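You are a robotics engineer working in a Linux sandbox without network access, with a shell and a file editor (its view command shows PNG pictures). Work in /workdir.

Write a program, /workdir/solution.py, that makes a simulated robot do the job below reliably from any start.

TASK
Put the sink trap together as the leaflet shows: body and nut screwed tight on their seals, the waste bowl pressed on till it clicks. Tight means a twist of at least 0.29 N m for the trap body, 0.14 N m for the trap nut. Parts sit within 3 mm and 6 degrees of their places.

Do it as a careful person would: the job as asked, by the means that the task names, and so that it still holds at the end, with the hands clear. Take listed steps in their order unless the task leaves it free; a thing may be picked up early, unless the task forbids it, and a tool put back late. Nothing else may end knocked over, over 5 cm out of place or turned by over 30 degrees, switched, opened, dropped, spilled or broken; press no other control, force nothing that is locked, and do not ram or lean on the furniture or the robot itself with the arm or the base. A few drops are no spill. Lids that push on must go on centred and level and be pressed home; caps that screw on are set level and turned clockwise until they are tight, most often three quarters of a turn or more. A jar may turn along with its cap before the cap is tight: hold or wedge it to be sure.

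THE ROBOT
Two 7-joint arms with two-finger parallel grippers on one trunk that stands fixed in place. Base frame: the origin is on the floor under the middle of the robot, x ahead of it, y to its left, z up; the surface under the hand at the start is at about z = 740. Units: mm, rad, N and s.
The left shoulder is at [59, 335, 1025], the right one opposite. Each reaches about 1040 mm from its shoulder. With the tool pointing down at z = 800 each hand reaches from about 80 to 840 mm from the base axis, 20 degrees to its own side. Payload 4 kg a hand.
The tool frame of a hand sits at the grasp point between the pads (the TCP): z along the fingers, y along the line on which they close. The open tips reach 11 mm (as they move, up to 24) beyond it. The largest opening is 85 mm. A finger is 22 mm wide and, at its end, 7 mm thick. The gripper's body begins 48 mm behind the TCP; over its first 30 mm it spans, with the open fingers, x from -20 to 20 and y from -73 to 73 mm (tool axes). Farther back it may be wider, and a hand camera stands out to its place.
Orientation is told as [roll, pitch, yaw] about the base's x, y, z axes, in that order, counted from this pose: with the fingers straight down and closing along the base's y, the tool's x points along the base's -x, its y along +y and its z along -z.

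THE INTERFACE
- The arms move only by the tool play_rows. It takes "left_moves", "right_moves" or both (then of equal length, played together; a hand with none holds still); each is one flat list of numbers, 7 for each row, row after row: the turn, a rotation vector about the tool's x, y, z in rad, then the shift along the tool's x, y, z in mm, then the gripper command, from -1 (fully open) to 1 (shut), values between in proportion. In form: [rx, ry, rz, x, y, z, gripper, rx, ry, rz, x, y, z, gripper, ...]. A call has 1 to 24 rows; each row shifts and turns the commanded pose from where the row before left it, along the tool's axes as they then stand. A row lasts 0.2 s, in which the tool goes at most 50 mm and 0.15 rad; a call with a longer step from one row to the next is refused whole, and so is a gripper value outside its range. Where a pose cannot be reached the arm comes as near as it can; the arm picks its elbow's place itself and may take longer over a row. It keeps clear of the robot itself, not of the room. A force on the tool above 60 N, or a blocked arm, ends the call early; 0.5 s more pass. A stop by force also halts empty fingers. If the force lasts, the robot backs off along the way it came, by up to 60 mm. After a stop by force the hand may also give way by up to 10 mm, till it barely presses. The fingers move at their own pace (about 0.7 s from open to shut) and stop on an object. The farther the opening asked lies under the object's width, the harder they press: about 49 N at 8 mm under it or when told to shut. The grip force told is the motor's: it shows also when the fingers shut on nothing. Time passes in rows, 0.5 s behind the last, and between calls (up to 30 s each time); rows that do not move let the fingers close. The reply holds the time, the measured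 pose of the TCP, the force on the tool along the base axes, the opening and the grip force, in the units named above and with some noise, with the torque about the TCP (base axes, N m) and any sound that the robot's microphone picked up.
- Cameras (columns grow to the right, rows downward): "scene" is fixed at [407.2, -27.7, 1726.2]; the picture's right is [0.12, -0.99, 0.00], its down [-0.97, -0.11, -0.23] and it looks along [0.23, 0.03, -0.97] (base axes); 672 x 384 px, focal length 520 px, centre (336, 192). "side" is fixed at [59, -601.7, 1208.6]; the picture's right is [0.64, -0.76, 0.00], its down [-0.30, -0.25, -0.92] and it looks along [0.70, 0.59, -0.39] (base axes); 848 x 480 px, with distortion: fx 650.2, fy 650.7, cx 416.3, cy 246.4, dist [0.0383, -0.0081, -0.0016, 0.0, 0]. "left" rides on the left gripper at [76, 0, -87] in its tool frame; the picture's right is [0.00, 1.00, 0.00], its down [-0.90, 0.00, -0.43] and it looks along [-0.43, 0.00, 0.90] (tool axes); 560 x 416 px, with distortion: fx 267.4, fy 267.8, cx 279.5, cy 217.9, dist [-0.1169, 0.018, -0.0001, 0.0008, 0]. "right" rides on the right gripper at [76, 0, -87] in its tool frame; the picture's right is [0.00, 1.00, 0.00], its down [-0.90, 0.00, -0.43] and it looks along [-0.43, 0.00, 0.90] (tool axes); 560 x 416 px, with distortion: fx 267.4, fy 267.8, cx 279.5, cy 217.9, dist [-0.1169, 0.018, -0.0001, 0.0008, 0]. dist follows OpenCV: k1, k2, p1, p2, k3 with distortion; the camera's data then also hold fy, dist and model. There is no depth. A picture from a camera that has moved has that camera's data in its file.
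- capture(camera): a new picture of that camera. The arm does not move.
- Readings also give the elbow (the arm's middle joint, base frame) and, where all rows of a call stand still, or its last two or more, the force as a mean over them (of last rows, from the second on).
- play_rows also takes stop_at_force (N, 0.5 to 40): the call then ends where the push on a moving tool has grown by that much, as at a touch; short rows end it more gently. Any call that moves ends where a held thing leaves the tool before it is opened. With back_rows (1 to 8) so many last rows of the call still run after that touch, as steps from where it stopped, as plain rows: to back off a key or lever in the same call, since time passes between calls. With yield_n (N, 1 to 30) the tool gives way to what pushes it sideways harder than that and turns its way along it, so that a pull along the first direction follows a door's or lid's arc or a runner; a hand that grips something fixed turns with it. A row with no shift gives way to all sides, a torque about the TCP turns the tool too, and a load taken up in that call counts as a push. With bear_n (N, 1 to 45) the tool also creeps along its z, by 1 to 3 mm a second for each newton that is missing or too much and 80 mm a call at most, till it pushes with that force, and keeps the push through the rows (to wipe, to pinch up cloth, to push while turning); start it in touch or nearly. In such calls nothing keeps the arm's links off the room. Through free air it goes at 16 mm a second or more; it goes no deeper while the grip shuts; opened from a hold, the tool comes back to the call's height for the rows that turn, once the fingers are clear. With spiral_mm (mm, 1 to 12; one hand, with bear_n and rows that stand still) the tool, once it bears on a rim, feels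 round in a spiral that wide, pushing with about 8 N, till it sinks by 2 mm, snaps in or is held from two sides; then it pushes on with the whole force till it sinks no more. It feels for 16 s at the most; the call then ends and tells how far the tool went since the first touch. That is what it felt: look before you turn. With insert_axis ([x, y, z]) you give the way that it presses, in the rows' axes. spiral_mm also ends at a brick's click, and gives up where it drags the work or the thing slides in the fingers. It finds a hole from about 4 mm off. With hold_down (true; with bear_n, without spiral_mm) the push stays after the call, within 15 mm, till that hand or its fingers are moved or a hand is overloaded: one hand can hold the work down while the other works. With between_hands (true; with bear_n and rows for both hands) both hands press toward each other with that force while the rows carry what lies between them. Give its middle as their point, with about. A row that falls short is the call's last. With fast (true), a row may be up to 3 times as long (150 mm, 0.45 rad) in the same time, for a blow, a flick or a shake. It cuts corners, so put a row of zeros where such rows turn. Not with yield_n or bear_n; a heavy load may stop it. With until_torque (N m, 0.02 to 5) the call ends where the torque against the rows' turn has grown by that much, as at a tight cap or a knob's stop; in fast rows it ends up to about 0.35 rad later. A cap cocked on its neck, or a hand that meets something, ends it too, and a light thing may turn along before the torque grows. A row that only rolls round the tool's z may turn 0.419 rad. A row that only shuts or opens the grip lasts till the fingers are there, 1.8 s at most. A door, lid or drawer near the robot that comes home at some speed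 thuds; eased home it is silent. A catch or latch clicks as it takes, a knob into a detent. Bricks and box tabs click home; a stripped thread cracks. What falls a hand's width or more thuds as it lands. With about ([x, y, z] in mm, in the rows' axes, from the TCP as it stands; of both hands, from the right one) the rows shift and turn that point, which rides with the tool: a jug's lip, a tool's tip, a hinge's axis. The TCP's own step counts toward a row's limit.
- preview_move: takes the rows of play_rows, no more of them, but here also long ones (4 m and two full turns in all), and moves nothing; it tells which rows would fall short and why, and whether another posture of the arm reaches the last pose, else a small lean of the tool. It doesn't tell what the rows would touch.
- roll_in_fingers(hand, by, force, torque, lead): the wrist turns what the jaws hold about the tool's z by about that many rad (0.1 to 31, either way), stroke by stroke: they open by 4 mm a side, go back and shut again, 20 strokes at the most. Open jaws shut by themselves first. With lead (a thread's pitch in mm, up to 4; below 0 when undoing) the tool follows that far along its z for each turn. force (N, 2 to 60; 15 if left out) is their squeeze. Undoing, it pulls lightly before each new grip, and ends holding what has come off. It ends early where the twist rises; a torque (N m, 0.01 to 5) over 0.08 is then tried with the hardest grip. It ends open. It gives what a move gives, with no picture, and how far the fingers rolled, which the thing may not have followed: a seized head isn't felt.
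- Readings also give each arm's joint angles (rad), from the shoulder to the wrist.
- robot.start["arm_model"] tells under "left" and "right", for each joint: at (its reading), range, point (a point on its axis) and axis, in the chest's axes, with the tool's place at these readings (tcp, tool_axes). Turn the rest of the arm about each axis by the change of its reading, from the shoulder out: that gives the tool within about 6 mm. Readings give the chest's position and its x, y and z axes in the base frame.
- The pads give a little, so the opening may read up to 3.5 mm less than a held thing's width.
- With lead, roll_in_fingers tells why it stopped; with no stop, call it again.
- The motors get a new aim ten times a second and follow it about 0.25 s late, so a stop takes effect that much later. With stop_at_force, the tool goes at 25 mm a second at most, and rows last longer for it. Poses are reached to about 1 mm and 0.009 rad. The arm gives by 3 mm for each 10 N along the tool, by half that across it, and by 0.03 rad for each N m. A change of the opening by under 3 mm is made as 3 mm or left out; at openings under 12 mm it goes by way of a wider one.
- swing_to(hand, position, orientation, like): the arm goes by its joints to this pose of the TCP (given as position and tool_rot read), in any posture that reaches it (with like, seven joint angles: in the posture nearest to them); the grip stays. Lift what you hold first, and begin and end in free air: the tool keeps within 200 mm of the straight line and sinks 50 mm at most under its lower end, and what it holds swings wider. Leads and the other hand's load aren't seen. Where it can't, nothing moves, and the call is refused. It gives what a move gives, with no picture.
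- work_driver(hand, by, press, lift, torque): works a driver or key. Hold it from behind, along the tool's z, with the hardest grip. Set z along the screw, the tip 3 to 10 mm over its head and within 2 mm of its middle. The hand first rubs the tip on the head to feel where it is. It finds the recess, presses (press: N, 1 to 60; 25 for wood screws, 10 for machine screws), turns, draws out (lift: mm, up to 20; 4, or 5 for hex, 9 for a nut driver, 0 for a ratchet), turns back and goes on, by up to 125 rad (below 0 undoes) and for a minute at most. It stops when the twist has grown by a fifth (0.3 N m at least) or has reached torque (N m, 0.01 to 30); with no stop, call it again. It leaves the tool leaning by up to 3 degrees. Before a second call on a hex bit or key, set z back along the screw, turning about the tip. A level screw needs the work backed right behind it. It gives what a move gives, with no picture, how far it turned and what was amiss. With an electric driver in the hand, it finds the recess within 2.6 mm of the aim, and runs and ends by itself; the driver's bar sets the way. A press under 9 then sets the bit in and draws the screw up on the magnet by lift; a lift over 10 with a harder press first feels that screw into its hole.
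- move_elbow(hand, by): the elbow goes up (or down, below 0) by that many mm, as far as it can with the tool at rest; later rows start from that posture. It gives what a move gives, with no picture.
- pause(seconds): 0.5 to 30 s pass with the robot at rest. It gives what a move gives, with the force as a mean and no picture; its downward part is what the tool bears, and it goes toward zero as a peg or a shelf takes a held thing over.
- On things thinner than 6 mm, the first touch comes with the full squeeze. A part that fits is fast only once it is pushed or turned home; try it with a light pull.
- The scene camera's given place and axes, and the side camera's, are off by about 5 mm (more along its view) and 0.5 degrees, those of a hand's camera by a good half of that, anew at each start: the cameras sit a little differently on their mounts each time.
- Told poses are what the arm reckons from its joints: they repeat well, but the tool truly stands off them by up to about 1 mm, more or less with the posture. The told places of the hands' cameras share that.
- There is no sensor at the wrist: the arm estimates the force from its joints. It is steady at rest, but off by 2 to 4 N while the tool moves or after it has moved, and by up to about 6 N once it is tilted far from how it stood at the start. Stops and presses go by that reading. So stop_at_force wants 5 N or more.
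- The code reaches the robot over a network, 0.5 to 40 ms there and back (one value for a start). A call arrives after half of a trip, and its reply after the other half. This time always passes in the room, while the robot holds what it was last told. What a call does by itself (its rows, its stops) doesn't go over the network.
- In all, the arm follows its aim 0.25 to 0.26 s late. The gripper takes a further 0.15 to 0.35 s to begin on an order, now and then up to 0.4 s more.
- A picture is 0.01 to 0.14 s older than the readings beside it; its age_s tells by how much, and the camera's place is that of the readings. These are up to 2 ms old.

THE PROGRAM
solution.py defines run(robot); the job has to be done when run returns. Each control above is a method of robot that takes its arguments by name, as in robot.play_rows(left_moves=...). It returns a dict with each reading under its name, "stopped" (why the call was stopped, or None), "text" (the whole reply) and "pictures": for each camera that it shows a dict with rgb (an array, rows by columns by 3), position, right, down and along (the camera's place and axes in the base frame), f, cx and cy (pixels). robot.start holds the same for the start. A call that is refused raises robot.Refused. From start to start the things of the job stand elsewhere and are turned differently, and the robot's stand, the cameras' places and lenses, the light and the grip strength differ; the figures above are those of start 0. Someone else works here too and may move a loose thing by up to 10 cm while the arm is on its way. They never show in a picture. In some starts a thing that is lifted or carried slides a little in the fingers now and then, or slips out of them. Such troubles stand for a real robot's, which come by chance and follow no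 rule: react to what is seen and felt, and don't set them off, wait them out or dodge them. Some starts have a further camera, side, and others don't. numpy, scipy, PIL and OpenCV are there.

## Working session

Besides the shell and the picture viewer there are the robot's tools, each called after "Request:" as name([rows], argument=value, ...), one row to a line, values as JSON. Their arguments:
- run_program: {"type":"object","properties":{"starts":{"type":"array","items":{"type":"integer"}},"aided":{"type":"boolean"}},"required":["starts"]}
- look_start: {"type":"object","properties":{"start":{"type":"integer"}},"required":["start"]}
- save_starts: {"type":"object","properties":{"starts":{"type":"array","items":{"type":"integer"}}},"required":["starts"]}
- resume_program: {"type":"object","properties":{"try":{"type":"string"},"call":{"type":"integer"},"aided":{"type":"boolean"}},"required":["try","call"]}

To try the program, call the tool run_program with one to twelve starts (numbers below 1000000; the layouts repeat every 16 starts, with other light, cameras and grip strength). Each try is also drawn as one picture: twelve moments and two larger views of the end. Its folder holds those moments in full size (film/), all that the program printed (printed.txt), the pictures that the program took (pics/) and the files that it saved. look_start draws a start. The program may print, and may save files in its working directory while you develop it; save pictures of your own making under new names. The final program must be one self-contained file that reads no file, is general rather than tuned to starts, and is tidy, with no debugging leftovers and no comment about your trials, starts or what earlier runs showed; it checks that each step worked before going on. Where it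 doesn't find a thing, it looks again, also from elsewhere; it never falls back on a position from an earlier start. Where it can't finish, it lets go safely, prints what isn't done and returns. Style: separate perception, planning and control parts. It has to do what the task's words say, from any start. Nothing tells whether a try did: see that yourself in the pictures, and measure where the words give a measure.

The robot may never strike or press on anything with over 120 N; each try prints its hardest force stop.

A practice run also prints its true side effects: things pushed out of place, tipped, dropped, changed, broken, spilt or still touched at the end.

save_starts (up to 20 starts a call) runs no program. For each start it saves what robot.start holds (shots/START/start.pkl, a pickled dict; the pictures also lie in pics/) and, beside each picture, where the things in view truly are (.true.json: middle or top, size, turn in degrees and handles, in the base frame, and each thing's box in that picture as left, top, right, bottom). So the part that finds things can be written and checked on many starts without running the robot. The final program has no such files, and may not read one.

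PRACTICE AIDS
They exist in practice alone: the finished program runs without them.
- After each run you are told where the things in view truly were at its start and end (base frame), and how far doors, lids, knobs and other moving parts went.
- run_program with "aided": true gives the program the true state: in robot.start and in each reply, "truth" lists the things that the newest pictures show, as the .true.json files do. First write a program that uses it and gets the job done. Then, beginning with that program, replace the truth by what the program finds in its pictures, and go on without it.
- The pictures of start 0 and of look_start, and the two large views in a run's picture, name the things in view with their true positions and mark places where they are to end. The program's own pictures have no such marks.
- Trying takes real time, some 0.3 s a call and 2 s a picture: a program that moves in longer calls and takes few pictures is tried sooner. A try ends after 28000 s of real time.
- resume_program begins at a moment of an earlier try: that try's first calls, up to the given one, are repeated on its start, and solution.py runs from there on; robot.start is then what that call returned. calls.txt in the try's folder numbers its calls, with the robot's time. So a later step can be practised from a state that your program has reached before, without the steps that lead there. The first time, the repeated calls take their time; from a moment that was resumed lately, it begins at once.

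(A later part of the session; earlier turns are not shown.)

View /workdir/dev/out.png

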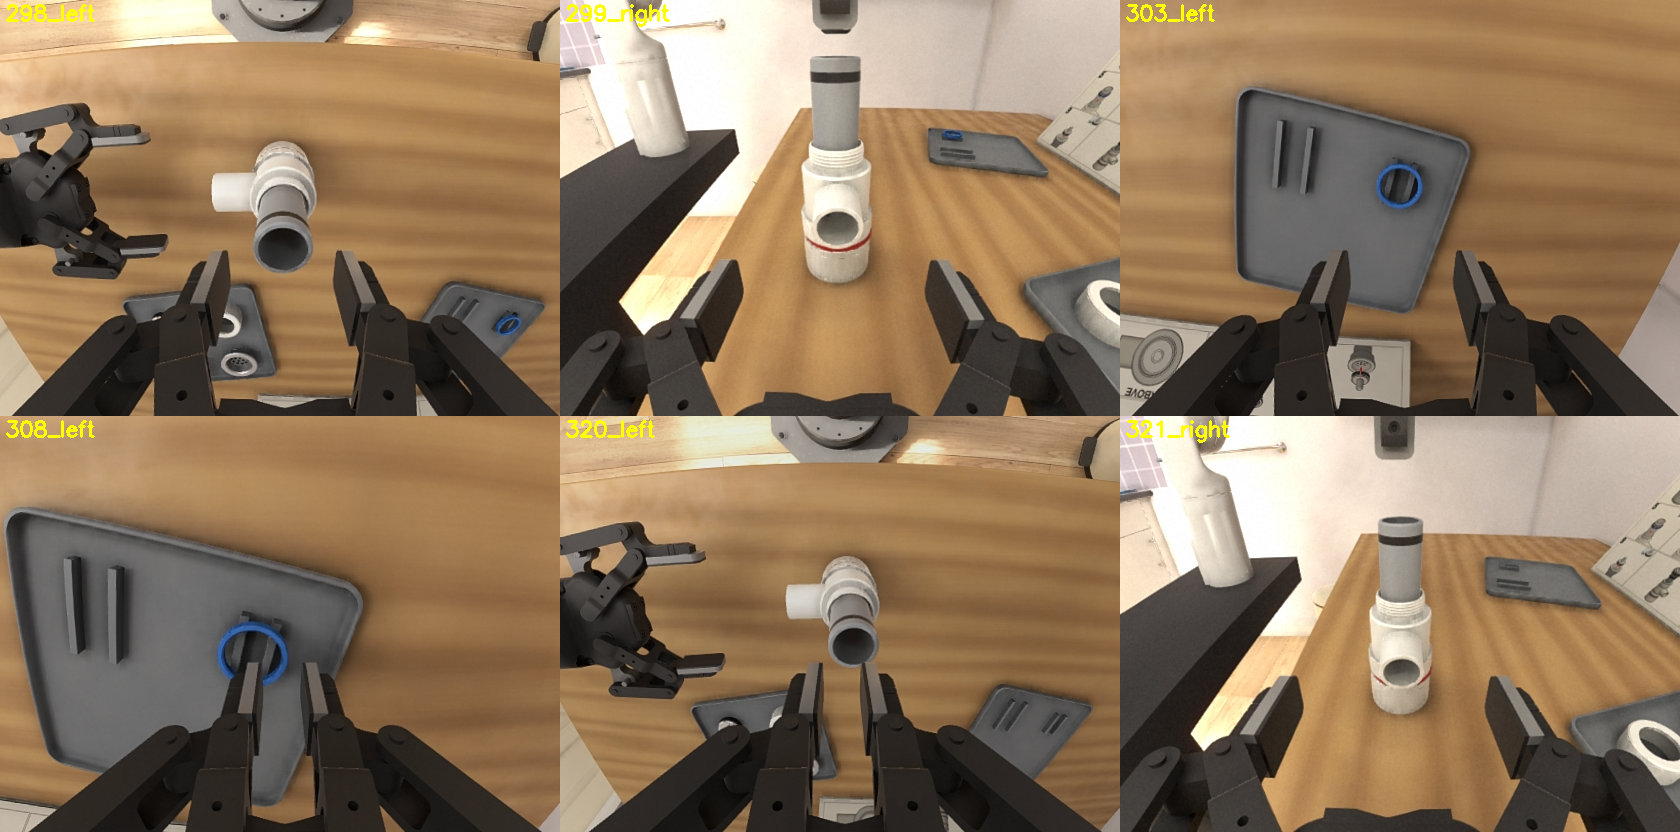

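```bash
cd /workdir; cat src/40_control.py; cat src/20_models.py | sed -n 1,140p
```

```text
# ======================================================================================
# Control
# ======================================================================================

OPEN = 85.0
SHUT = 0.0
MAX_ROWS = 24
ROW_TURN = 0.14
GIVE = 0.3
WRIST = 340.0
WRIST_RANGE = (300.0, 742.0)


class Trouble(Exception):
    """A step went otherwise than planned; it has to be taken up again from what is then seen."""


class Lost(Trouble):
    """The part that a hand was holding is no longer in its fingers."""


class Misfit(Trouble):
    """A part sits wrongly on the trap, so that it has to be taken off and set on anew."""


class Displaced(Trouble):
    """The trap does not stand where it stood."""


class Rig:
    """The robot's interface, with its latest readings and the sounds that it has heard."""

    def __init__(self, robot):
        self.robot, self.readings, self.sounds = robot, robot.start, []
        self.left, self.right = Arm(self, "left"), Arm(self, "right")
        self.arms = (self.left, self.right)

    def call(self, control, **arguments):
        try:
            reply = getattr(self.robot, control)(**arguments)
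        except self.robot.Refused as refusal:
            raise Trouble(f"{control} was refused: {refusal}") from None
        if "left_position" in reply:
            self.readings = reply
        self.sounds += re.findall(r"heard: (.*)", reply.get("text", ""))
        return reply

    def heard_click(self):
        return any("snap" in sound or "click" in sound for sound in self.sounds)

    def other(self, arm):
        return self.right if arm is self.left else self.left


class Arm:
    """One arm, its gripper and its camera."""

    def __init__(self, rig, side):
        self.rig, self.side = rig, side
        self.sign = 1.0 if side == "left" else -1.0
        self.shoulder = np.array([59.0, 335.0 * self.sign, 1025.0])
        self.aim = self.pose
        self.opening = min(self.gap, OPEN) if self.reading("grip_force") < 5 else SHUT
        self.mounting = None
        self.load = self.grasp = None

    def reading(self, name):
        return np.array(self.rig.readings[f"{self.side}_{name}"], float)

    @property
    def pose(self):
        R = Rotation.from_euler("xyz", self.reading("tool_rot")).as_matrix()
        return Pose(self.reading("position"), R @ FINGERS_DOWN)

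    @property
    def gap(self):
        return float(self.reading("finger_gap"))

    @property
    def gripper(self):
        return Gripper(self.pose, min(self.gap, OPEN))

    @property
    def fingertips(self):
        """The height of the fingertips."""
        return self.pose.advanced(fingertip_reach(min(self.gap, OPEN))).p[2]

    @property
    def held(self):
        return self.load.carried_by(self.pose)

    @property
    def points_down(self):
        return self.pose.axis[2] < -0.6

    def yaw_of(self, pose):
        """A downward pose's yaw, counted within the range that this wrist can roll through."""
        middle = 2.35 * self.sign
        return middle + wrap(heading_of(pose.R[:, 1]) - np.pi / 2 - middle)

    def reaches(self, pose):
        return WRIST_RANGE[0] < np.linalg.norm(pose.advanced(-WRIST).p - self.shoulder) < WRIST_RANGE[1]

    def within_reach(self, pose, spare=0.0):
        """A pose, drawn level toward the shoulder until it is in reach with something to spare."""
        wrist = pose.advanced(-WRIST).p - self.shoulder
        excess = np.linalg.norm(wrist[:2]) + spare - np.sqrt(WRIST_RANGE[1] ** 2 - wrist[2] ** 2)
        return pose.shifted(-max(excess, 0.0) * level(heading_of(wrist)))

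    def can_pass(self, *goals):
        """Whether the arm, from its present posture, would get through these poses."""
        poses = [self.aim]
        for goal in goals:
            poses += [self.between(poses[-1], goal, 0.5), goal]
        steps = [a.inverse() @ b for a, b in zip(poses, poses[1:])]
        return "fall short" not in self.rig.call("preview_move", **self._rows(steps))["text"]

    def look(self, slack=0.1):
        picture = self.rig.call("capture", camera=self.side)["pictures"][self.side]
        hands = [arm.gripper for arm in self.rig.arms]
        if self.mounting is None:
            return View(picture, hands)
        return View(picture, hands, slack).remounted(self.mounting)

    def _rows(self, steps):
        command = 1 - 2 * self.opening / OPEN
        return {f"{self.side}_moves": [float(v) for step in steps for v in (*rotvec_of(step.R), *step.p, command)]}

    def play(self, steps, **options):
        """Play steps, each a pose in the frame of the one before. Returns why it stopped, if it did."""
        reply = self.rig.call("play_rows", **self._rows(steps), **options)
        for step in steps:
            self.aim = self.aim @ step
        self._trim_aim(fully=bool(reply["stopped"]) or "bear_n" in options)
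        if "left the tool" in (reply["stopped"] or "") and self.load:
            raise Lost(f"the {self.load.part.name} slipped out of the fingers")
        if "out of reach" in reply["text"]:
            self.aim = self.pose
            raise Trouble(f"the {self.side} hand does not reach where it should")
        return reply["stopped"]

    def _trim_aim(self, fully):
        """Draw the reckoned aim toward the measured pose, which takes out steady errors."""
        error = self.pose.inverse() @ self.aim
        kept = 0.0 if fully else 0.6 if np.linalg.norm(error.p) < 2 else 0.1
        self.aim = self.pose @ Pose(kept * error.p, turn(kept * rotvec_of(error.R)))

    def turning(self, start, goal):
        """The turn from one pose to another: a yaw within the wrist's range, and the rest in tool axes."""
        downward = max(start.axis[2], goal.axis[2]) < -0.6
        yaw = self.yaw_of(goal) - self.yaw_of(start) if downward else 0.0
        return yaw, rotvec_of(start.R.T @ turn(-yaw * UP) @ goal.R)

    def between(self, start, goal, share):
        """The pose at a share of the straight way from one pose to another."""
        yaw, rest = self.turning(start, goal)
        return Pose(start.p + share * (goal.p - start.p), turn(share * yaw * UP) @ start.R @ turn(share * rest))

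    def line(self, start, goal, speed, eased=True):
        """Steps along a straight line, at up to speed mm a row."""
        yaw, rest = self.turning(start, goal)
        length = np.linalg.norm(goal.p - start.p)
        count = max(length / speed, (abs(yaw) + np.linalg.norm(rest)) / ROW_TURN)
        count = max(1, int(np.ceil(max(np.pi / 2 * count, np.sqrt(length / speed) * 3) if eased else count)))
        shares = np.linspace(0, 1, count + 1)
        if eased:
            shares = (1 - np.cos(np.pi * shares)) / 2
        poses = [self.between(start, goal, share) for share in shares]
        return [a.inverse() @ b for a, b in zip(poses, poses[1:])]

    def move(self, *goals, speed=45.0):
        """Go through free air by way of these poses, as far as they are in reach."""
        goals = [self.within_reach(goal) for goal in goals]
        steps = [step for a, b in zip((self.aim, *goals), goals) for step in self.line(a, b, speed)]
        for batch in np.array_split(np.arange(len(steps)), np.ceil(len(steps) / MAX_ROWS)):
            stopped = self.play([steps[i] for i in batch])
            if stopped:
                raise Trouble(f"the {self.side} arm was stopped: {stopped}")

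    def settle(self, goal, tolerance=0.4, speed=20.0):
        """Go to a pose and correct what is left across the tool's axis."""
        for attempt in range(7):
            self.move(goal.advanced(-0.9 * (attempt % 2)), speed=speed)
            if np.linalg.norm(goal.to_local(self.pose.p)[:2]) < tolerance:
                break

    def feel(self, goal, force=7.0, speed=5.0):
        """Go slowly toward a pose. Returns whether something was touched on the way."""
        speed = max(speed, np.linalg.norm(goal.p - self.aim.p) / (MAX_ROWS - 0.1))
        return bool(self.play(self.line(self.aim, goal, speed, eased=False), stop_at_force=force))

    def bear(self, force, rows=8, roll=0.0, **options):
        """Push along the tool with this force, rolling clockwise meanwhile."""
        self.play([Pose(R=turn(roll / rows * UP))] * rows, bear_n=force, **options)

    def back_off(self, distance):
        """Draw straight back along the tool, which also ends a push."""
        goal = self.within_reach(self.aim.advanced(-distance))
        for _ in range(5):
            push = -self.reading("wrist_force") @ self.pose.axis
            self.play(self.line(self.aim, goal.advanced(-GIVE * push if push > 8 else 0.0), speed=20.0))
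            self.aim = self.pose
            if goal.to_local(self.aim.p)[2] < 2.5:
                return
        raise Trouble(f"the {self.side} hand does not come free")

    def roll(self, angle, per_row=0.35, **options):
        """Roll clockwise about the tool's axis."""
        count = max(1, int(np.ceil(abs(angle) / per_row)))
        return self.play([Pose(R=turn(angle / count * UP))] * count, **options)

    def roll_to(self, yaw, per_row=0.35):
        if abs(self.yaw_of(self.aim) - yaw) > 0.02:
            self.roll(self.yaw_of(self.aim) - yaw, per_row)

    def spin_to(self, yaw):
        """Roll by the last joint alone, so that the rest of the arm keeps its posture."""
        posture = self.reading("joint angles")
        posture[6] -= self.sign * (yaw - self.yaw_of(self.pose))
        self.swing(pointing_down(self.aim.p, yaw), posture)

    def grip(self, opening):
        """Drive the jaws to an opening and return the opening reached."""
        self.opening = float(np.clip(opening, SHUT, OPEN))
        self.play([Pose()])
        return self.gap

    def open_to(self, opening):
        if abs(self.gap - opening) > 2.5:
            self.grip(opening)

    def screw(self, by, lead, torque):
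        """Turn what lies between the jaws, stroke by stroke. Returns whether the twist rose."""
        reply = self.rig.call("roll_in_fingers", hand=self.side, by=by, force=20, lead=lead, torque=torque)
        self.aim, self.opening = self.pose, min(self.gap, OPEN)
        return bool(reply["stopped"])

    def twist(self):
        """The torque on the hand about the upright, at rest."""
        return float(self.reading("wrist_torque")[2])

    def swing(self, goal, posture):
        """Go by the joints to a pose, in the posture nearest to the given one."""
        orientation = Rotation.from_matrix(goal.R @ FINGERS_DOWN).as_euler("xyz")
        self.rig.call("swing_to", hand=self.side, position=goal.p.tolist(), orientation=orientation.tolist(),
                      like=list(posture))
        self.aim = self.pose
        if np.linalg.norm(self.aim.p - goal.p) > 15:
            raise Trouble(f"the {self.side} arm did not get to its place")


# ======================================================================================
# Models of the parts and the hands
# ======================================================================================

TABLE = 740.0
TRAY_FLOOR = TABLE + 4.0
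TRAY_RAILS = TABLE + 12.0

Contour = namedtuple("Contour", "points tangents outward weights")


class Lathe:
    """A solid of revolution about z, given by its anticlockwise (radius, height) outline."""

    SPACING = 3.0
    CELL = 0.25

    def __init__(self, outline, bands=(), creases=True):
        self.outline = np.array(outline, float)
        self.radius, self.height = self.outline.max(axis=0)
        self.bands, self.creases = bands, creases
        sides = unit(np.roll(self.outline, -1, axis=0) - self.outline)
        self.normals = np.column_stack([sides[:, 1], -sides[:, 0]])
        size = np.ceil(self.outline.max(axis=0) / self.CELL).astype(int) + 3
        self.section = np.zeros(size[::-1], np.uint8)
        corners = np.round(self.outline / self.CELL + [0, 1]).astype(np.int32)
        cv2.fillPoly(self.section, [corners], 1)
        self.section = cv2.erode(self.section, np.ones((5, 5), np.uint8))

    def contains(self, points):
        rows, cols = self.section.shape
        col = np.hypot(points[..., 0], points[..., 1]) / self.CELL + 0.5
        row = points[..., 2] / self.CELL + 1.5
        return self.section[np.clip(row, 0, rows - 1).astype(int), np.minimum(col, cols - 1).astype(int)] > 0

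    def _circle(self, r, z):
        angles = np.linspace(0, 2 * np.pi, max(12, int(2 * np.pi * r / self.SPACING)), endpoint=False)
        radial = np.column_stack([np.cos(angles), np.sin(angles), 0 * angles])
        return r * radial + z * UP, radial

    def contour(self, eye):
        """Rims and wall outlines that face the eye, as a list of contours."""
        found = []
        for i, (r, z) in enumerate(self.outline):
            before, after = self.normals[i - 1], self.normals[i]
            bend = before[0] * after[1] - before[1] * after[0]
            if r > 0 and bend > 0.05:
                points, radial = self._circle(r, z)
                fronts = sum(np.sum((n[0] * radial + n[1] * UP) * (eye - points), axis=1) > 0
                             for n in (before, after))
                weights = np.choose(fronts, [0.0, 1.0, 0.4 * (self.creases and bend > 0.8)])
                corner = before + after
                found.append(Contour(points, np.cross(UP, radial), corner[0] * radial + corner[1] * UP, weights))
            found += self._wall(i, eye)
        for r, z in self.bands:
            points, radial = self._circle(r, z)
            facing = np.sum(radial * unit(eye - points), axis=1) > 0.1
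            found.append(Contour(points, np.cross(UP, radial), radial, 0.7 * facing))
        return found

    def _wall(self, i, eye):
        """The two lines along which the eye grazes side i of the outline."""
        a, b, n = self.outline[i], self.outline[(i + 1) % len(self.outline)], self.normals[i]
        if n[0] < 0.3 or a[0] == 0:
            return []
        cosine = (n[0] * a[0] + n[1] * (a[1] - eye[2])) / (n[0] * max(np.hypot(*eye[:2]), 1e-6))
        count = int(np.linalg.norm(b - a) / self.SPACING)
        if abs(cosine) > 0.95 or count == 0:
            return []
        rz = a + np.outer((np.arange(count) + 0.5) / count, b - a)
        lines = []
        for side in (-1, 1):
            radial = level(heading_of(eye) + side * np.arccos(cosine))
            along = unit((b - a)[0] * radial + (b - a)[1] * UP)
            lines.append(Contour(np.outer(rz[:, 0], radial) + np.outer(rz[:, 1], UP), np.tile(along, (count, 1)),
                                 np.tile(n[0] * radial + n[1] * UP, (count, 1)), np.ones(count)))
        return lines

    def skin(self, spacing):
        """Points spread over the surface."""
        points = []
        for a, b in zip(self.outline, np.roll(self.outline, -1, axis=0)):
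            count = max(1, int(np.linalg.norm(b - a) / spacing))
            for share in (np.arange(count) + 0.5) / count:
                r, z = a + share * (b - a)
                if r > 0:
                    points.append(self._circle(r, z)[0][::int(spacing / self.SPACING)])
        return np.concatenate(points)


class Part:
    """A part of the trap. Its frame has the origin in the middle of its foot and z up its axis."""

    def __init__(self, name, tone, main, extras=()):
        self.name, self.tone = name, tone
        self.pieces = [(main, Pose()), *extras]
        self.has_spout = any(pose.tilt > 1 for _, pose in self.pieces)
        self.radius = main.radius
        self.height = max(pose.p[2] + lathe.height for lathe, pose in self.pieces if pose.tilt < 1)
        self.skin = np.concatenate([pose.to_world(lathe.skin(6.0)) for lathe, pose in self.pieces])
        self.middle = self.height / 2 * UP
        self.reach = np.linalg.norm(self.skin - self.middle, axis=1).max() + 3

    def contains(self, points):
        return np.any([lathe.contains(pose.to_local(points)) for lathe, pose in self.pieces], axis=0)

    def contour(self, eye):
        """The edges that face an eye, both in the part's frame."""
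        found = [Contour(pose.to_world(c.points), c.tangents @ pose.R.T, c.outward @ pose.R.T, c.weights)
                 for lathe, pose in self.pieces for c in lathe.contour(pose.to_local(eye))]
        whole = Contour(*map(np.concatenate, zip(*found)))
        return select(whole, whole.weights > 0)


def select(record, keep):
    return type(record)(*(field[keep] for field in record))


CUP = Part("trap cup", "white", Lathe(
    [(0, 0), (28.6, 0), (29.4, 3), (29.4, 31), (28.9, 36.2), (24.4, 36.2), (24.1, 53.7), (20.8, 54), (20.8, 3),
     (0, 3)]))
CUP_SEAL = Part("cup seal", "red", Lathe([(25.3, 0.4), (28.9, 0.3), (29, 4.7), (25.1, 4.4)], creases=False))
BODY = Part("trap body", "white", Lathe(
    [(25, 0), (29.1, 0), (29.3, 15), (26, 15), (26.2, 56.2), (20, 56.2), (19.6, 73.6), (16.6, 73.5), (16.5, 15),
     (25, 15)]),
    extras=[(Lathe([(13, 0), (16, 0), (16, 34), (13, 34)]), Pose([22, 0, 38], turn([0, np.pi / 2, 0])))])
PIPE = Part("dip pipe", "grey", Lathe([(13, 0), (16, 0), (16, 99.6), (12.9, 99.8)], bands=[(16, 85), (16, 91)]))
PIPE_SEAL = Part("pipe seal", "blue", Lathe([(16.4, 0.5), (19.7, 0.3), (19.8, 5.6), (16.3, 5.4)], creases=False))
NUT = Part("trap nut", "white", Lathe([(21, 0), (25.1, 0), (25.1, 21.1), (16.4, 21.8), (16.6, 19.1), (21, 19.1)]))
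BOWL = Part("waste bowl", "black", Lathe(
    [(16.4, 0), (19.4, 0), (19.5, 20), (26, 24.7), (26, 37.2), (28.7, 37.2), (28.8, 41.8), (23, 41.5), (23, 26),
     (13, 19), (13, 16), (16.4, 16)]))
STRAINER = Part("waste strainer", "steel", Lathe(
    [(0, 0), (21, 0), (22, 14.8), (29.4, 14.8), (29.4, 16.3), (21.2, 17), (20, 3), (0, 3)]))
STOPPER = Part("waste stopper", "steel", Lathe(
    [(0, 0), (18.8, 0), (18.4, 9.8), (6.5, 12), (6.8, 29.8), (5.3, 31.8), (0, 31.8)]))
PARTS = [CUP, CUP_SEAL, BODY, PIPE, PIPE_SEAL, NUT, BOWL, STRAINER, STOPPER]
SEALS = (CUP_SEAL, PIPE_SEAL)
```

```bash
cd /workdir; for d in runs/055_* runs/080_* runs/088_*; do echo "== $d"; grep -v "is tight\|put together" $d/printed.txt | uniq -c; done; cat dev/mkstate.py dev/hook.py dev/x_log.py dev/build.py
```

```text
== runs/055_start100
      1 fit stopper: the waste stopper is no longer where it was
== runs/055_start101
      1 fit body: the trap body slipped out of the fingers
      1 fit pipe seal: the pipe seal slipped out of the fingers
== runs/055_start102
      1 fit nut: the trap nut is not tight yet
== runs/055_start103
== runs/055_start104
      1 fit pipe seal: the pipe seal does not go down to its seat
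      1 fit pipe seal: the left arm was stopped: stopped in row 19 (left hand): the force on the tool passed its limit at 65 N (the readings are from after the stop); the commanded pose is now the measured one
      1 fit pipe seal: the left arm was stopped: stopped in row 5 (left hand): the force on the tool passed its limit at 83 N (the readings are from after the stop); the commanded pose is now the measured one
      1 fit pipe seal: the left arm was stopped: stopped in row 5 (left hand): the force on the tool passed its limit at 89 N (the readings are from after the stop); the commanded pose is now the measured one
      1 fit pipe seal: the left arm was stopped: stopped in row 5 (left hand): the force on the tool passed its limit at 96 N (the readings are from after the stop); the commanded pose is now the measured one
      1 fit pipe seal: the left arm was stopped: stopped in row 5 (left hand): the force on the tool passed its limit at 98 N (the readings are from after the stop); the commanded pose is now the measured one
      1 fit pipe seal: the left arm was stopped: stopped in row 5 (left hand): the force on the tool passed its limit at 88 N (the readings are from after the stop); the commanded pose is now the measured one
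      1 fit pipe seal: the left arm was stopped: stopped in row 5 (left hand): the force on the tool passed its limit at 89 N (the readings are from after the stop); the commanded pose is now the measured one
      1 stand clear: the left arm was stopped: stopped in row 5 (left hand): the force on the tool passed its limit at 96 N (the readings are from after the stop); the commanded pose is now the measured one
      1 stand clear: the left arm was stopped: stopped in row 5 (left hand): the force on the tool passed its limit at 82 N (the readings are from after the stop); the commanded pose is now the measured one
      1 stand clear: the left arm was stopped: stopped in row 5 (left hand): the force on the tool passed its limit at 92 N (the readings are from after the stop); the commanded pose is now the measured one
      1 stand clear: the left arm was stopped: stopped in row 5 (left hand): the force on the tool passed its limit at 96 N (the readings are from after the stop); the commanded pose is now the measured one
      1 stand clear: the left arm was stopped: stopped in row 5 (left hand): the force on the tool passed its limit at 86 N (the readings are from after the stop); the commanded pose is now the measured one
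      1 stand clear: the left arm was stopped: stopped in row 5 (left hand): the force on the tool passed its limit at 73 N (the readings are from after the stop); the commanded pose is now the measured one
      1 stand clear: the left arm was stopped: stopped in row 5 (left hand): the force on the tool passed its limit at 98 N (the readings are from after the stop); the commanded pose is now the measured one
      1 stand clear: the left arm was stopped: stopped in row 5 (left hand): the force on the tool passed its limit at 83 N (the readings are from after the stop); the commanded pose is now the measured one
      1 Not done: fit pipe seal, fit nut, fit bowl, fit strainer, fit stopper, stand clear
== runs/055_start105
      1 fit pipe seal: the pipe seal does not go down to its seat
      1 fit pipe seal: the pipe seal slipped out of the fingers
      6 fit pipe seal: the trap is not where it was
      1 Not done: fit pipe seal, fit nut, fit bowl, fit strainer, fit stopper, stand clear
== runs/055_start106
== runs/055_start107
      1 set out cup: the trap cup is no longer where it was
      1 fit pipe seal: the pipe seal does not sit on the trap as it should
      7 fit pipe seal: the pipe seal was not found
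      1 Not done: fit pipe seal, fit nut, fit bowl, fit strainer, fit stopper, stand clear
== runs/055_start108
      1 set out cup: the trap cup is no longer where it was
== runs/055_start109
      1 set out cup: the trap cup is no longer where it was
== runs/055_start110
      3 fit bowl: the waste bowl is no longer where it was
== runs/055_start111
== runs/080_start112
== runs/080_start113
== runs/080_start114
      1 fit pipe seal: the pipe seal slipped out of the fingers
== runs/080_start115
      1 set out cup: the cup did not show clearly from all sides
== runs/080_start116
      1 fit cup seal: the cup seal slipped out of the fingers
      1 fit cup seal: the jaws did not shut on the cup seal as they should
      1 fit pipe seal: the jaws did not shut on the pipe seal as they should
      1 fit pipe seal: the pipe seal slipped out of the fingers
      2 fit pipe seal: the jaws did not shut on the pipe seal as they should
== runs/080_start117
      1 set out cup: the trap cup is no longer where it was
      1 fit stopper: the waste stopper does not sit in the fingers as it should
== runs/080_start118
      1 set out cup: the trap cup is no longer where it was
      1 fit bowl: the waste bowl is no longer where it was
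== runs/080_start119
== runs/080_start120
== runs/080_start121
      1 fit pipe seal: the pipe seal slipped out of the fingers
== runs/080_start122
      8 fit bowl: the trap is not where it was
      1 Not done: fit bowl, fit strainer, fit stopper, stand clear
== runs/080_start123
== runs/088_start124
== runs/088_start125
      3 fit pipe seal: the pipe seal slipped out of the fingers
== runs/088_start126
      1 fit pipe seal: the pipe seal is not in the fingers
      7 fit pipe seal: the pipe seal was not found
      1 Not done: fit pipe seal, fit nut, fit bowl, fit strainer, fit stopper, stand clear
== runs/088_start127
== runs/088_start128
      1 fit strainer: the waste strainer is no longer where it was
      1 fit stopper: the waste stopper slipped out of the fingers
== runs/088_start129
      1 fit stopper: the waste stopper is no longer where it was
== runs/088_start130
== runs/088_start131
      2 fit body: the trap body slipped out of the fingers
== runs/088_start132
== runs/088_start133
== runs/088_start134
      1 set out cup: the trap cup is no longer where it was
      1 fit pipe seal: the pipe seal slipped out of the fingers
== runs/088_start135
      1 set out cup: the trap cup slipped out of the fingers
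      1 set out cup: the cup did not show clearly from all sides
"""mkstate.py run call step nfitted [on] : a resume state for a run that had no dev hook (loose parts from the shots' truth)"""
import sys; A = sys.argv[1:]
exec(open('/workdir/dev/off.py').read())
run, call, step, nf = A[0], int(A[1]), A[2], int(A[3]); lay = int(run.split('start')[1]) % 16
truth = {}
for f in glob.glob(f'/workdir/shots/{lay}/pics/*.true.json'):
    d = json.load(open(f)); d = d if isinstance(d, list) else next(v for v in d.values() if isinstance(v, list))
    truth.update({t['name']: t for t in d})
loose = {p.name: (truth_pose(truth[p.name]).pose.p, truth_pose(truth[p.name]).pose.R) for p in PARTS[nf:]}
base = upright(*[float(a) for a in A[4].split(',')], TABLE, -np.pi / 2)
if 'on' in A: loose[PARTS[nf].name] = (base.p + (assembly(tuple(PARTS[:nf])).height - 2) * UP, np.eye(3))
M = mountings(run); t = next(float(l.split()[1]) for l in open(f'/workdir/runs/{run}/calls.txt') if l.split()[0] == str(call))
pickle.dump(dict(loose=loose, mislaid={}, fitted=[p.name for p in PARTS[:nf]], base=(base.p, base.R), mount=[M['left'], M['right']], vice=None, n=call), open(f'/workdir/runs/{run}/state_{step}_{call}.pkl', 'wb'))
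open(f'/workdir/runs/{run}/log.txt', 'a').write(f'[{call:3d} {t:6.1f}] ===== {step}\n'); print(t, M)


# ------------------------------------------------------------------ development only
import pickle, time, traceback
np.set_printoptions(suppress=True, linewidth=220, precision=1)
class DEV:
    truth = {}; n = 0; job = None; rig = None; fresh = set(); start_at = None; state = None; stop_after = STOP_AFTER; pics = 0; depth = 0
def log(*a): open('log.txt', 'a').write(' '.join(map(str, a)) + '\n')
_print = print
def print(*a, **k): _print(*a, **k); log(_t() if DEV.rig else '', '>>>', *a)
def _t(): return f"[{DEV.n:3d} {DEV.rig.readings['t']:6.1f}]"
_call = Rig.call
def call(self, control, **kw):
    DEV.rig = self; DEV.n += 1
    reply = _call(self, control, **kw)
    for t in reply.get('truth') or []: DEV.truth[t['name']] = t
    extra = ' | '.join(l for l in reply.get('text', '').split('\n') if l and not l.startswith(('t:', 'left_', 'right_', 'chest', 'stopped', 'left joints', 'right joints', 'truth', 'picture')))
    if control == 'preview_move':
        if 'fall short' in reply['text']: log(_t(), '   preview', reply['text'][:150].replace('\n', ' '))
    elif control != 'capture':
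        h = kw.get('hand') or ('left' if 'left_moves' in kw else 'right')
        opts = {k: v for k, v in kw.items() if not k.endswith('moves') and k not in ('hand', 'position', 'orientation', 'like')}
        line = f"{_t()} {control[:4]} {h[0]} n{len(kw.get(h + '_moves', [])) // 7} {opts or ''} {reply[h + '_position']} {reply[h + '_tool_rot']} F{reply[h + '_wrist_force']} T{reply[h + '_wrist_torque'][2]} g{reply[h + '_finger_gap']} {(reply['stopped'] or '')[:110]} {extra[:160]}"
        open('moves.txt', 'a').write(line + ' j' + str(reply[h + '_joint angles']) + '\n')
        if 'heard' in extra or (reply['stopped'] and 'as much as was asked' not in reply['stopped']): log('   !', line)
    return reply
Rig.call = call
_look = Arm.look
def look(self, slack=0.1):
    v = _look(self, slack); DEV.pics += 1; v.tag = f'{DEV.n:03d}{self.side[0]}'
    pickle.dump(dict(rgb=cv2.imencode('.png', np.clip(v.raw, 0, 255).astype(np.uint8))[1], camera=(v.camera.p, v.camera.R), hands=[(g.pose.p, g.pose.R, g.gap) for g in v.hands], slack=v.slack, focal=v.focal, centre=v.centre, dist=v.distortion, truth=dict(DEV.truth)), open(f'v{v.tag}.pkl', 'wb'))
    return v
Arm.look = look
_vinit = View.__init__
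def vinit(self, picture, *a, **k): _vinit(self, picture, *a, **k); self.raw = picture['rgb']
View.__init__ = vinit
def _err(pl):
    name = pl.part.name if pl.part.name != 'trap' else 'trap cup'
    t = DEV.truth.get(name)
    if not t: return ''
    c = np.array(t['centre'], float); mid = pl.middle if pl.part.name != 'trap' else pl.pose.p + [0, 0, 27]
    if name == 'trap body': mid = pl.pose.to_world([13.5, 0, 37])
    return f"err{mid - c} tt{t['tilt']}"
def _show(s): return f"{s.placed.part.name.split()[-1]} {s.score:.2f} {s.placed.pose.p} tilt{np.degrees(s.placed.pose.tilt):.1f}" + (f" sp{np.degrees(heading_of(s.placed.pose.R[:, 0])):.0f}" if s.placed.part.has_spout else '') + ' ' + _err(s.placed)
def _pl(p): return (p.part.name if p.part.name != 'trap' else [q.name for q in DEV.job.bench.fitted], p.pose.p, p.pose.R)
def _enc(x):
    if isinstance(x, Placed): return ('Placed', *_pl(x))
    if isinstance(x, Pose): return ('Pose', x.p, x.R)
    if isinstance(x, Part): return ('Part', x.name)
    if isinstance(x, (list, tuple)): return [_enc(q) for q in x]
    return x
def _wrap(name):
    f = globals()[name]
    def g(views, *a, **k):
        t0 = time.time(); DEV.depth += 1
        try: r = f(views, *a, **k)
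        finally: DEV.depth -= 1
        if DEV.depth: return r
        S = [r] if isinstance(r, Sighting) else list(r)
        if name == 'search': S = S[:2]
        tags = [getattr(v, 'tag', '?') for v in views]
        log(f"{_t()}   {name[-9:]} {','.join(tags)} {time.time() - t0:.1f}s: " + ' || '.join(_show(s) for s in S))
        pickle.dump((name, tags, [(_pl(s.placed), s.score) for s in S]), open('fits.pkl', 'ab'))
        pickle.dump((name, tags, _enc(a), {q: _enc(w) for q, w in k.items()}), open('args.pkl', 'ab'))
        return r
    globals()[name] = g
for _n in WRAPPED: _wrap(_n)
_cal = calibrate
def calibrate(views, cup):
    r = _cal(views, cup); log(_t(), '  calibrate', r[0][:3].round(2).tolist(), np.degrees(r[0][3:]).round(2).tolist(), round(r[1], 2)); return r
_jinit = Job.__init__
def jinit(self, robot):
    _jinit(self, robot); DEV.job = self; DEV.rig = self.rig
    for t in robot.start.get('truth') or []: DEV.truth[t['name']] = t
    if STATES:
        _, DEV.start_at, DEV.state = min(STATES, key=lambda s: abs(s[0] - robot.start['t']))
        if DEV.stop_after == 'same': DEV.stop_after = DEV.start_at
        st = pickle.loads(DEV.state); by = {p.name: p for p in PARTS}
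        self.bench.loose = {by[n]: Placed(by[n], Pose(*q)) for n, q in st['loose'].items()}; self.bench.fitted = tuple(by[n] for n in st['fitted']); self.bench.base = Pose(*st['base'])
        for a, m in zip(self.rig.arms, st['mount']): a.mounting = m
        self.vice = {None: None, 'left': self.left, 'right': self.right}[st['vice']]; DEV.n = st['n']
        self.bench.mislaid = {by[n]: q for n, q in st.get('mislaid', {}).items()}
        for k, v in st.get('extra', {}).items(): setattr(self, k, v)
Job.__init__ = jinit
_steps = Job.steps
def steps(self):
    out = []
    for s in _steps(self):
        def f(s=s):
            b = self.bench
            if not (DEV.state and not DEV.fresh): self.rig.call('pause', seconds=0.5)
            DEV.fresh.add(1)
            pickle.dump(dict(loose={p.name: (q.pose.p, q.pose.R) for p, q in b.loose.items()}, mislaid={p.name: q for p, q in b.mislaid.items()}, fitted=[p.name for p in b.fitted], base=(b.base.p, b.base.R), mount=[a.mounting for a in self.rig.arms], vice=self.vice and self.vice.side, n=DEV.n), open(f'state_{s.__name__}_{DEV.n}.pkl', 'wb'))
            log(f'{_t()} ===== {s.__name__}')
            try: s()
            except Trouble as t: log(_t(), 'TROUBLE', t); raise
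            if s.__name__ == DEV.stop_after: raise SystemExit
        f.__name__ = s.__name__; f.__doc__ = s.__doc__; out.append(f)
    names = [f.__name__ for f in out]
    return out[names.index(DEV.start_at):] if DEV.start_at else out
Job.steps = steps
_run = run
def run(robot):
    t0 = time.time()
    try: _run(robot)
    except SystemExit: pass
    except Exception: print(''.join(traceback.format_exc().splitlines(True)[-7:]))
    log('real', round(time.time() - t0), 'cpu', round(time.process_time()), 'pics', DEV.pics)
    for n in [p.name for p in PARTS]:
        t = DEV.truth.get(n)
        if t: log('  T', n, t['centre'], t['foot_top_z'], 'tilt', t['tilt'])

def _force(job, arm, tag):
    log('@ ', tag, 'pos', arm.pose.p.round(2).tolist(), 'tips', round(arm.fingertips - job.bench.top, 2), 'F', arm.reading('wrist_force').round(1).tolist(), 'gap', arm.gap)
_sl = Fitter.sight_load
def sight_load(self, arm):
    r = _sl(self, arm); d = arm.held.pose.p - self.bench.base.p
    log('@  held', arm.load.part.name, (d - [0, 0, self.bench.trap.part.height]).round(2).tolist(), 'tilt', round(np.degrees(arm.held.pose.tilt), 1), 'tips', round(arm.fingertips - self.bench.top, 2), 'gap', arm.gap)
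    return r
Fitter.sight_load = sight_load
_sr = Fitter.sight_rider
def sight_rider(self, arm, part, askew=False):
    a = _sr(self, arm, part, askew); b = self.bench
    if a is None: log('@  rider not seen'); return a
    p = b.loose[part]; t = DEV.truth.get(part.name, {})
    log('@  rider', part.name, (p.middle - b.base.p - [0, 0, b.trap.part.height]).round(2).tolist(), 'tilt', round(np.degrees(p.pose.tilt), 1), 'to', round(np.degrees(heading_of(p.pose.axis))), 'above', round(a, 1), 'true', t.get('centre'), t.get('tilt')); return a
Fitter.sight_rider = sight_rider
_bear = Arm.bear
def bear(self, force, *a, **k): _bear(self, force, *a, **k); _force(DEV.job, self, f'  push {force} {k or ""}')
Arm.bear = bear
_lo = Fitter.lower_onto
def lower_onto(self, arm, *a): _lo(self, arm, *a); _force(self, arm, 'lowered')
Fitter.lower_onto = lower_onto
"""build.py [final] | [dev [state files] [stop=step|same|next] [extra.py]]"""
import sys, glob, os, re
src = ''.join(open(f).read() for f in sorted(glob.glob('/workdir/src/[0-9]*.py')))
args = sys.argv[1:]
if args and args[0] == 'dev':
    stop = next((a[5:] for a in args if a.startswith('stop=')), None); states = []
    for a in args:
        if a.endswith('.pkl'):
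            step, n = re.match(r'state_(.*)_(\d+)\.pkl', os.path.basename(a)).groups()
            t = next(float(l[1:].split(']')[0].split()[1]) for l in open(os.path.dirname(a) + '/log.txt') if '=====' in l and int(l[1:].split()[0]) == int(n))
            states.append((t, step, open(a, 'rb').read()))
    wrapped = [n for n in re.findall(r'^def (find_\w+|search)\(views', src, re.M)]
    src += f"\nSTOP_AFTER = {stop!r}; STATES = {states!r}; WRAPPED = {wrapped!r}\n" + open('/workdir/dev/hook.py').read()
    for a in args:
        if a.endswith('.py'): src += open(a).read()
open('/workdir/solution.py', 'w').write(src)
compile(src, 'solution.py', 'exec')
```

```bash
cd /workdir; ls dev; for f in runs/*/log.txt; do n=$(grep -c "held pipe seal" $f); [ $n -gt 0 ] && { echo "== $f"; grep "held pipe seal\|rider pipe seal\|lowered\|TROUBLE" $f | cut -c1-150 | head -8; }; done | head -230
```

```text
ba.py
base.py
build.py
c1.py
c2.py
c3.py
c4.py
cams.pkl
case.py
crop.py
cu.py
e1.py
e10.py
e11.py
e12.py
e13.py
e14.py
e15.py
e16.py
e17.py
e18.py
e19.py
e2.py
e20.py
e21.py
e22.py
e23.py
e24.py
e3.py
e4.py
e5.py
e6.py
e7.py
e8.py
e9.py
ed.py
f1.py
final_a.py
final_b.py
final_c.py
geo.py
hook.py
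ik.py
last.sh
lint.py
m1.py
m2.py
m3.py
m4.py
mkstate.py
mos.py
off.py
out.png
pics.py
q.sh
queue.json
seg.sh
sf.py
showfit.py
src_v1
src_v2
src_v3
src_v4
src_v5
src_v6
src_v7
t1.py
t2.py
t3.py
t4.py
t5.py
t6.py
t7.py
t8.py
t9.py
vt.py
vv.py
x_bowl.py
x_common.py
x_drop.py
x_log.py
x_play.py
x_probe.py
x_ring.py
x_seal1.py
x_seal2.py
x_seal3.py
x_settle.py
x_twist.py
== runs/079_start101/log.txt
@  lowered pos [420.2, 26.2, 817.9] tips -0.54 F [-0.4, 0.0, 1.6] gap 5.7
@  lowered pos [420.4, 0.0, 871.3] tips 54.46 F [0.0, 0.3, 5.5] gap 38.4
@  lowered pos [418.8, 0.9, 903.7] tips 25.52 F [-0.4, -0.1, 2.0] gap 31.5
@  held pipe seal [-0.97, -0.66, 14.27] tilt 1.3 tips 16.74 gap 6.9
@  held pipe seal [0.05, 0.13, 2.8] tilt 0.9 tips 4.74 gap 6.9
@  lowered pos [420.1, 16.4, 936.2] tips 0.93 F [-0.4, 0.0, 2.4] gap 7.2
@  rider pipe seal [0.35, -0.21, 1.14] tilt 0.4 to -97 above 54.1 true [419.0, 1.0, 912.0] 0
@  rider pipe seal [0.58, 0.03, -3.2] tilt 0.4 to 171 above 49.8 true [420.0, 1.0, 908.0] 1
== runs/079_start104/log.txt
[ 51  104.3] TROUBLE the cup did not show clearly from all sides
@  lowered pos [421.5, 25.5, 818.2] tips -0.24 F [-1.3, 0.4, 0.3] gap 5.7
@  lowered pos [421.3, -0.7, 871.7] tips 54.92 F [-0.9, 1.0, 4.5] gap 38.9
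@  lowered pos [420.7, -0.4, 903.1] tips 24.98 F [-0.2, 0.8, 2.7] gap 32.1
[325  509.9] TROUBLE the jaws did not shut on the pipe seal as they should
@  held pipe seal [-2.12, 1.09, 13.95] tilt 0.5 tips 16.34 gap 6.8
@  held pipe seal [-0.04, 0.03, 1.62] tilt 0.6 tips 4.34 gap 6.8
@  lowered pos [420.9, 15.9, 936.0] tips 0.74 F [-0.7, 0.0, 3.5] gap 6.8
== runs/079_start105/log.txt
[ 67  137.4] TROUBLE the cup seal slipped out of the fingers
@  lowered pos [416.6, 25.3, 818.2] tips -0.24 F [0.4, 2.7, 2.4] gap 5.7
@  lowered pos [415.8, -0.3, 870.7] tips 53.81 F [-0.4, 2.4, 5.2] gap 38.0
@  lowered pos [420.5, -0.8, 903.4] tips 25.22 F [0.9, 1.8, 4.4] gap 31.5
@  held pipe seal [-0.13, -0.23, 12.59] tilt 1.4 tips 14.94 gap 6.8
@  held pipe seal [0.23, -0.36, 0.87] tilt 0.8 tips 3.95 gap 6.8
@  held pipe seal [-0.11, 0.25, 2.45] tilt 0.6 tips 5.45 gap 6.8
@  lowered pos [420.4, 15.3, 936.4] tips 1.15 F [0.0, 2.5, 0.9] gap 6.8
== runs/079_start107/log.txt
@  lowered pos [418.6, 26.1, 818.6] tips 0.17 F [-2.1, -0.3, 1.9] gap 5.5
[ 78  147.8] TROUBLE the cup seal does not go down to its seat
[ 92  168.1] TROUBLE the cup seal slipped out of the fingers
[108  198.7] TROUBLE the cup seal slipped out of the fingers
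[117  214.3] TROUBLE the trap is not where it was
[134  238.8] TROUBLE the jaws did not shut on the cup seal as they should
@  lowered pos [419.4, -0.0, 871.9] tips 55.07 F [-0.1, -0.1, 4.7] gap 38.5
@  lowered pos [420.9, -0.2, 902.5] tips 24.32 F [0.1, 0.4, 5.4] gap 31.5
== runs/079_start109/log.txt
@  lowered pos [419.8, 26.4, 818.7] tips 0.27 F [1.4, -0.6, 0.2] gap 5.5
[110  182.0] TROUBLE the trap body is no longer where it was
@  lowered pos [420.1, -6.5, 871.7] tips 54.89 F [0.0, 0.7, 2.5] gap 38.7
@  lowered pos [418.6, -1.1, 902.7] tips 24.56 F [-0.4, 1.5, 5.2] gap 31.9
@  held pipe seal [0.73, -0.62, 13.91] tilt 1.3 tips 16.13 gap 7.3
@  held pipe seal [0.28, 0.48, 1.76] tilt 1.2 tips 5.24 gap 7.3
@  held pipe seal [0.02, 0.39, 3.55] tilt 0.4 tips 6.03 gap 7.3
@  lowered pos [419.5, 16.0, 936.4] tips 1.13 F [0.9, -0.6, 0.7] gap 7.3
== runs/079_start110/log.txt
@  lowered pos [419.6, 25.3, 820.0] tips 1.56 F [-1.2, -0.5, 0.3] gap 5.6
@  lowered pos [419.9, -1.8, 871.6] tips 54.76 F [-2.0, 0.5, 3.2] gap 38.4
@  lowered pos [420.7, -0.7, 902.5] tips 24.33 F [-1.4, -0.2, 2.4] gap 31.6
@  held pipe seal [-0.37, -0.59, 11.9] tilt 1.2 tips 15.64 gap 6.7
@  held pipe seal [0.56, -0.32, 1.75] tilt 0.6 tips 6.65 gap 6.7
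@  held pipe seal [-0.26, 0.17, 1.64] tilt 0.4 tips 6.44 gap 6.7
@  lowered pos [419.7, 15.8, 937.1] tips 1.84 F [-1.7, 1.7, 2.3] gap 6.7
@  rider pipe seal [-0.35, -0.06, 0.19] tilt 0.4 to -129 above 53.3 true [420.0, 0.0, 912.0] 2
```

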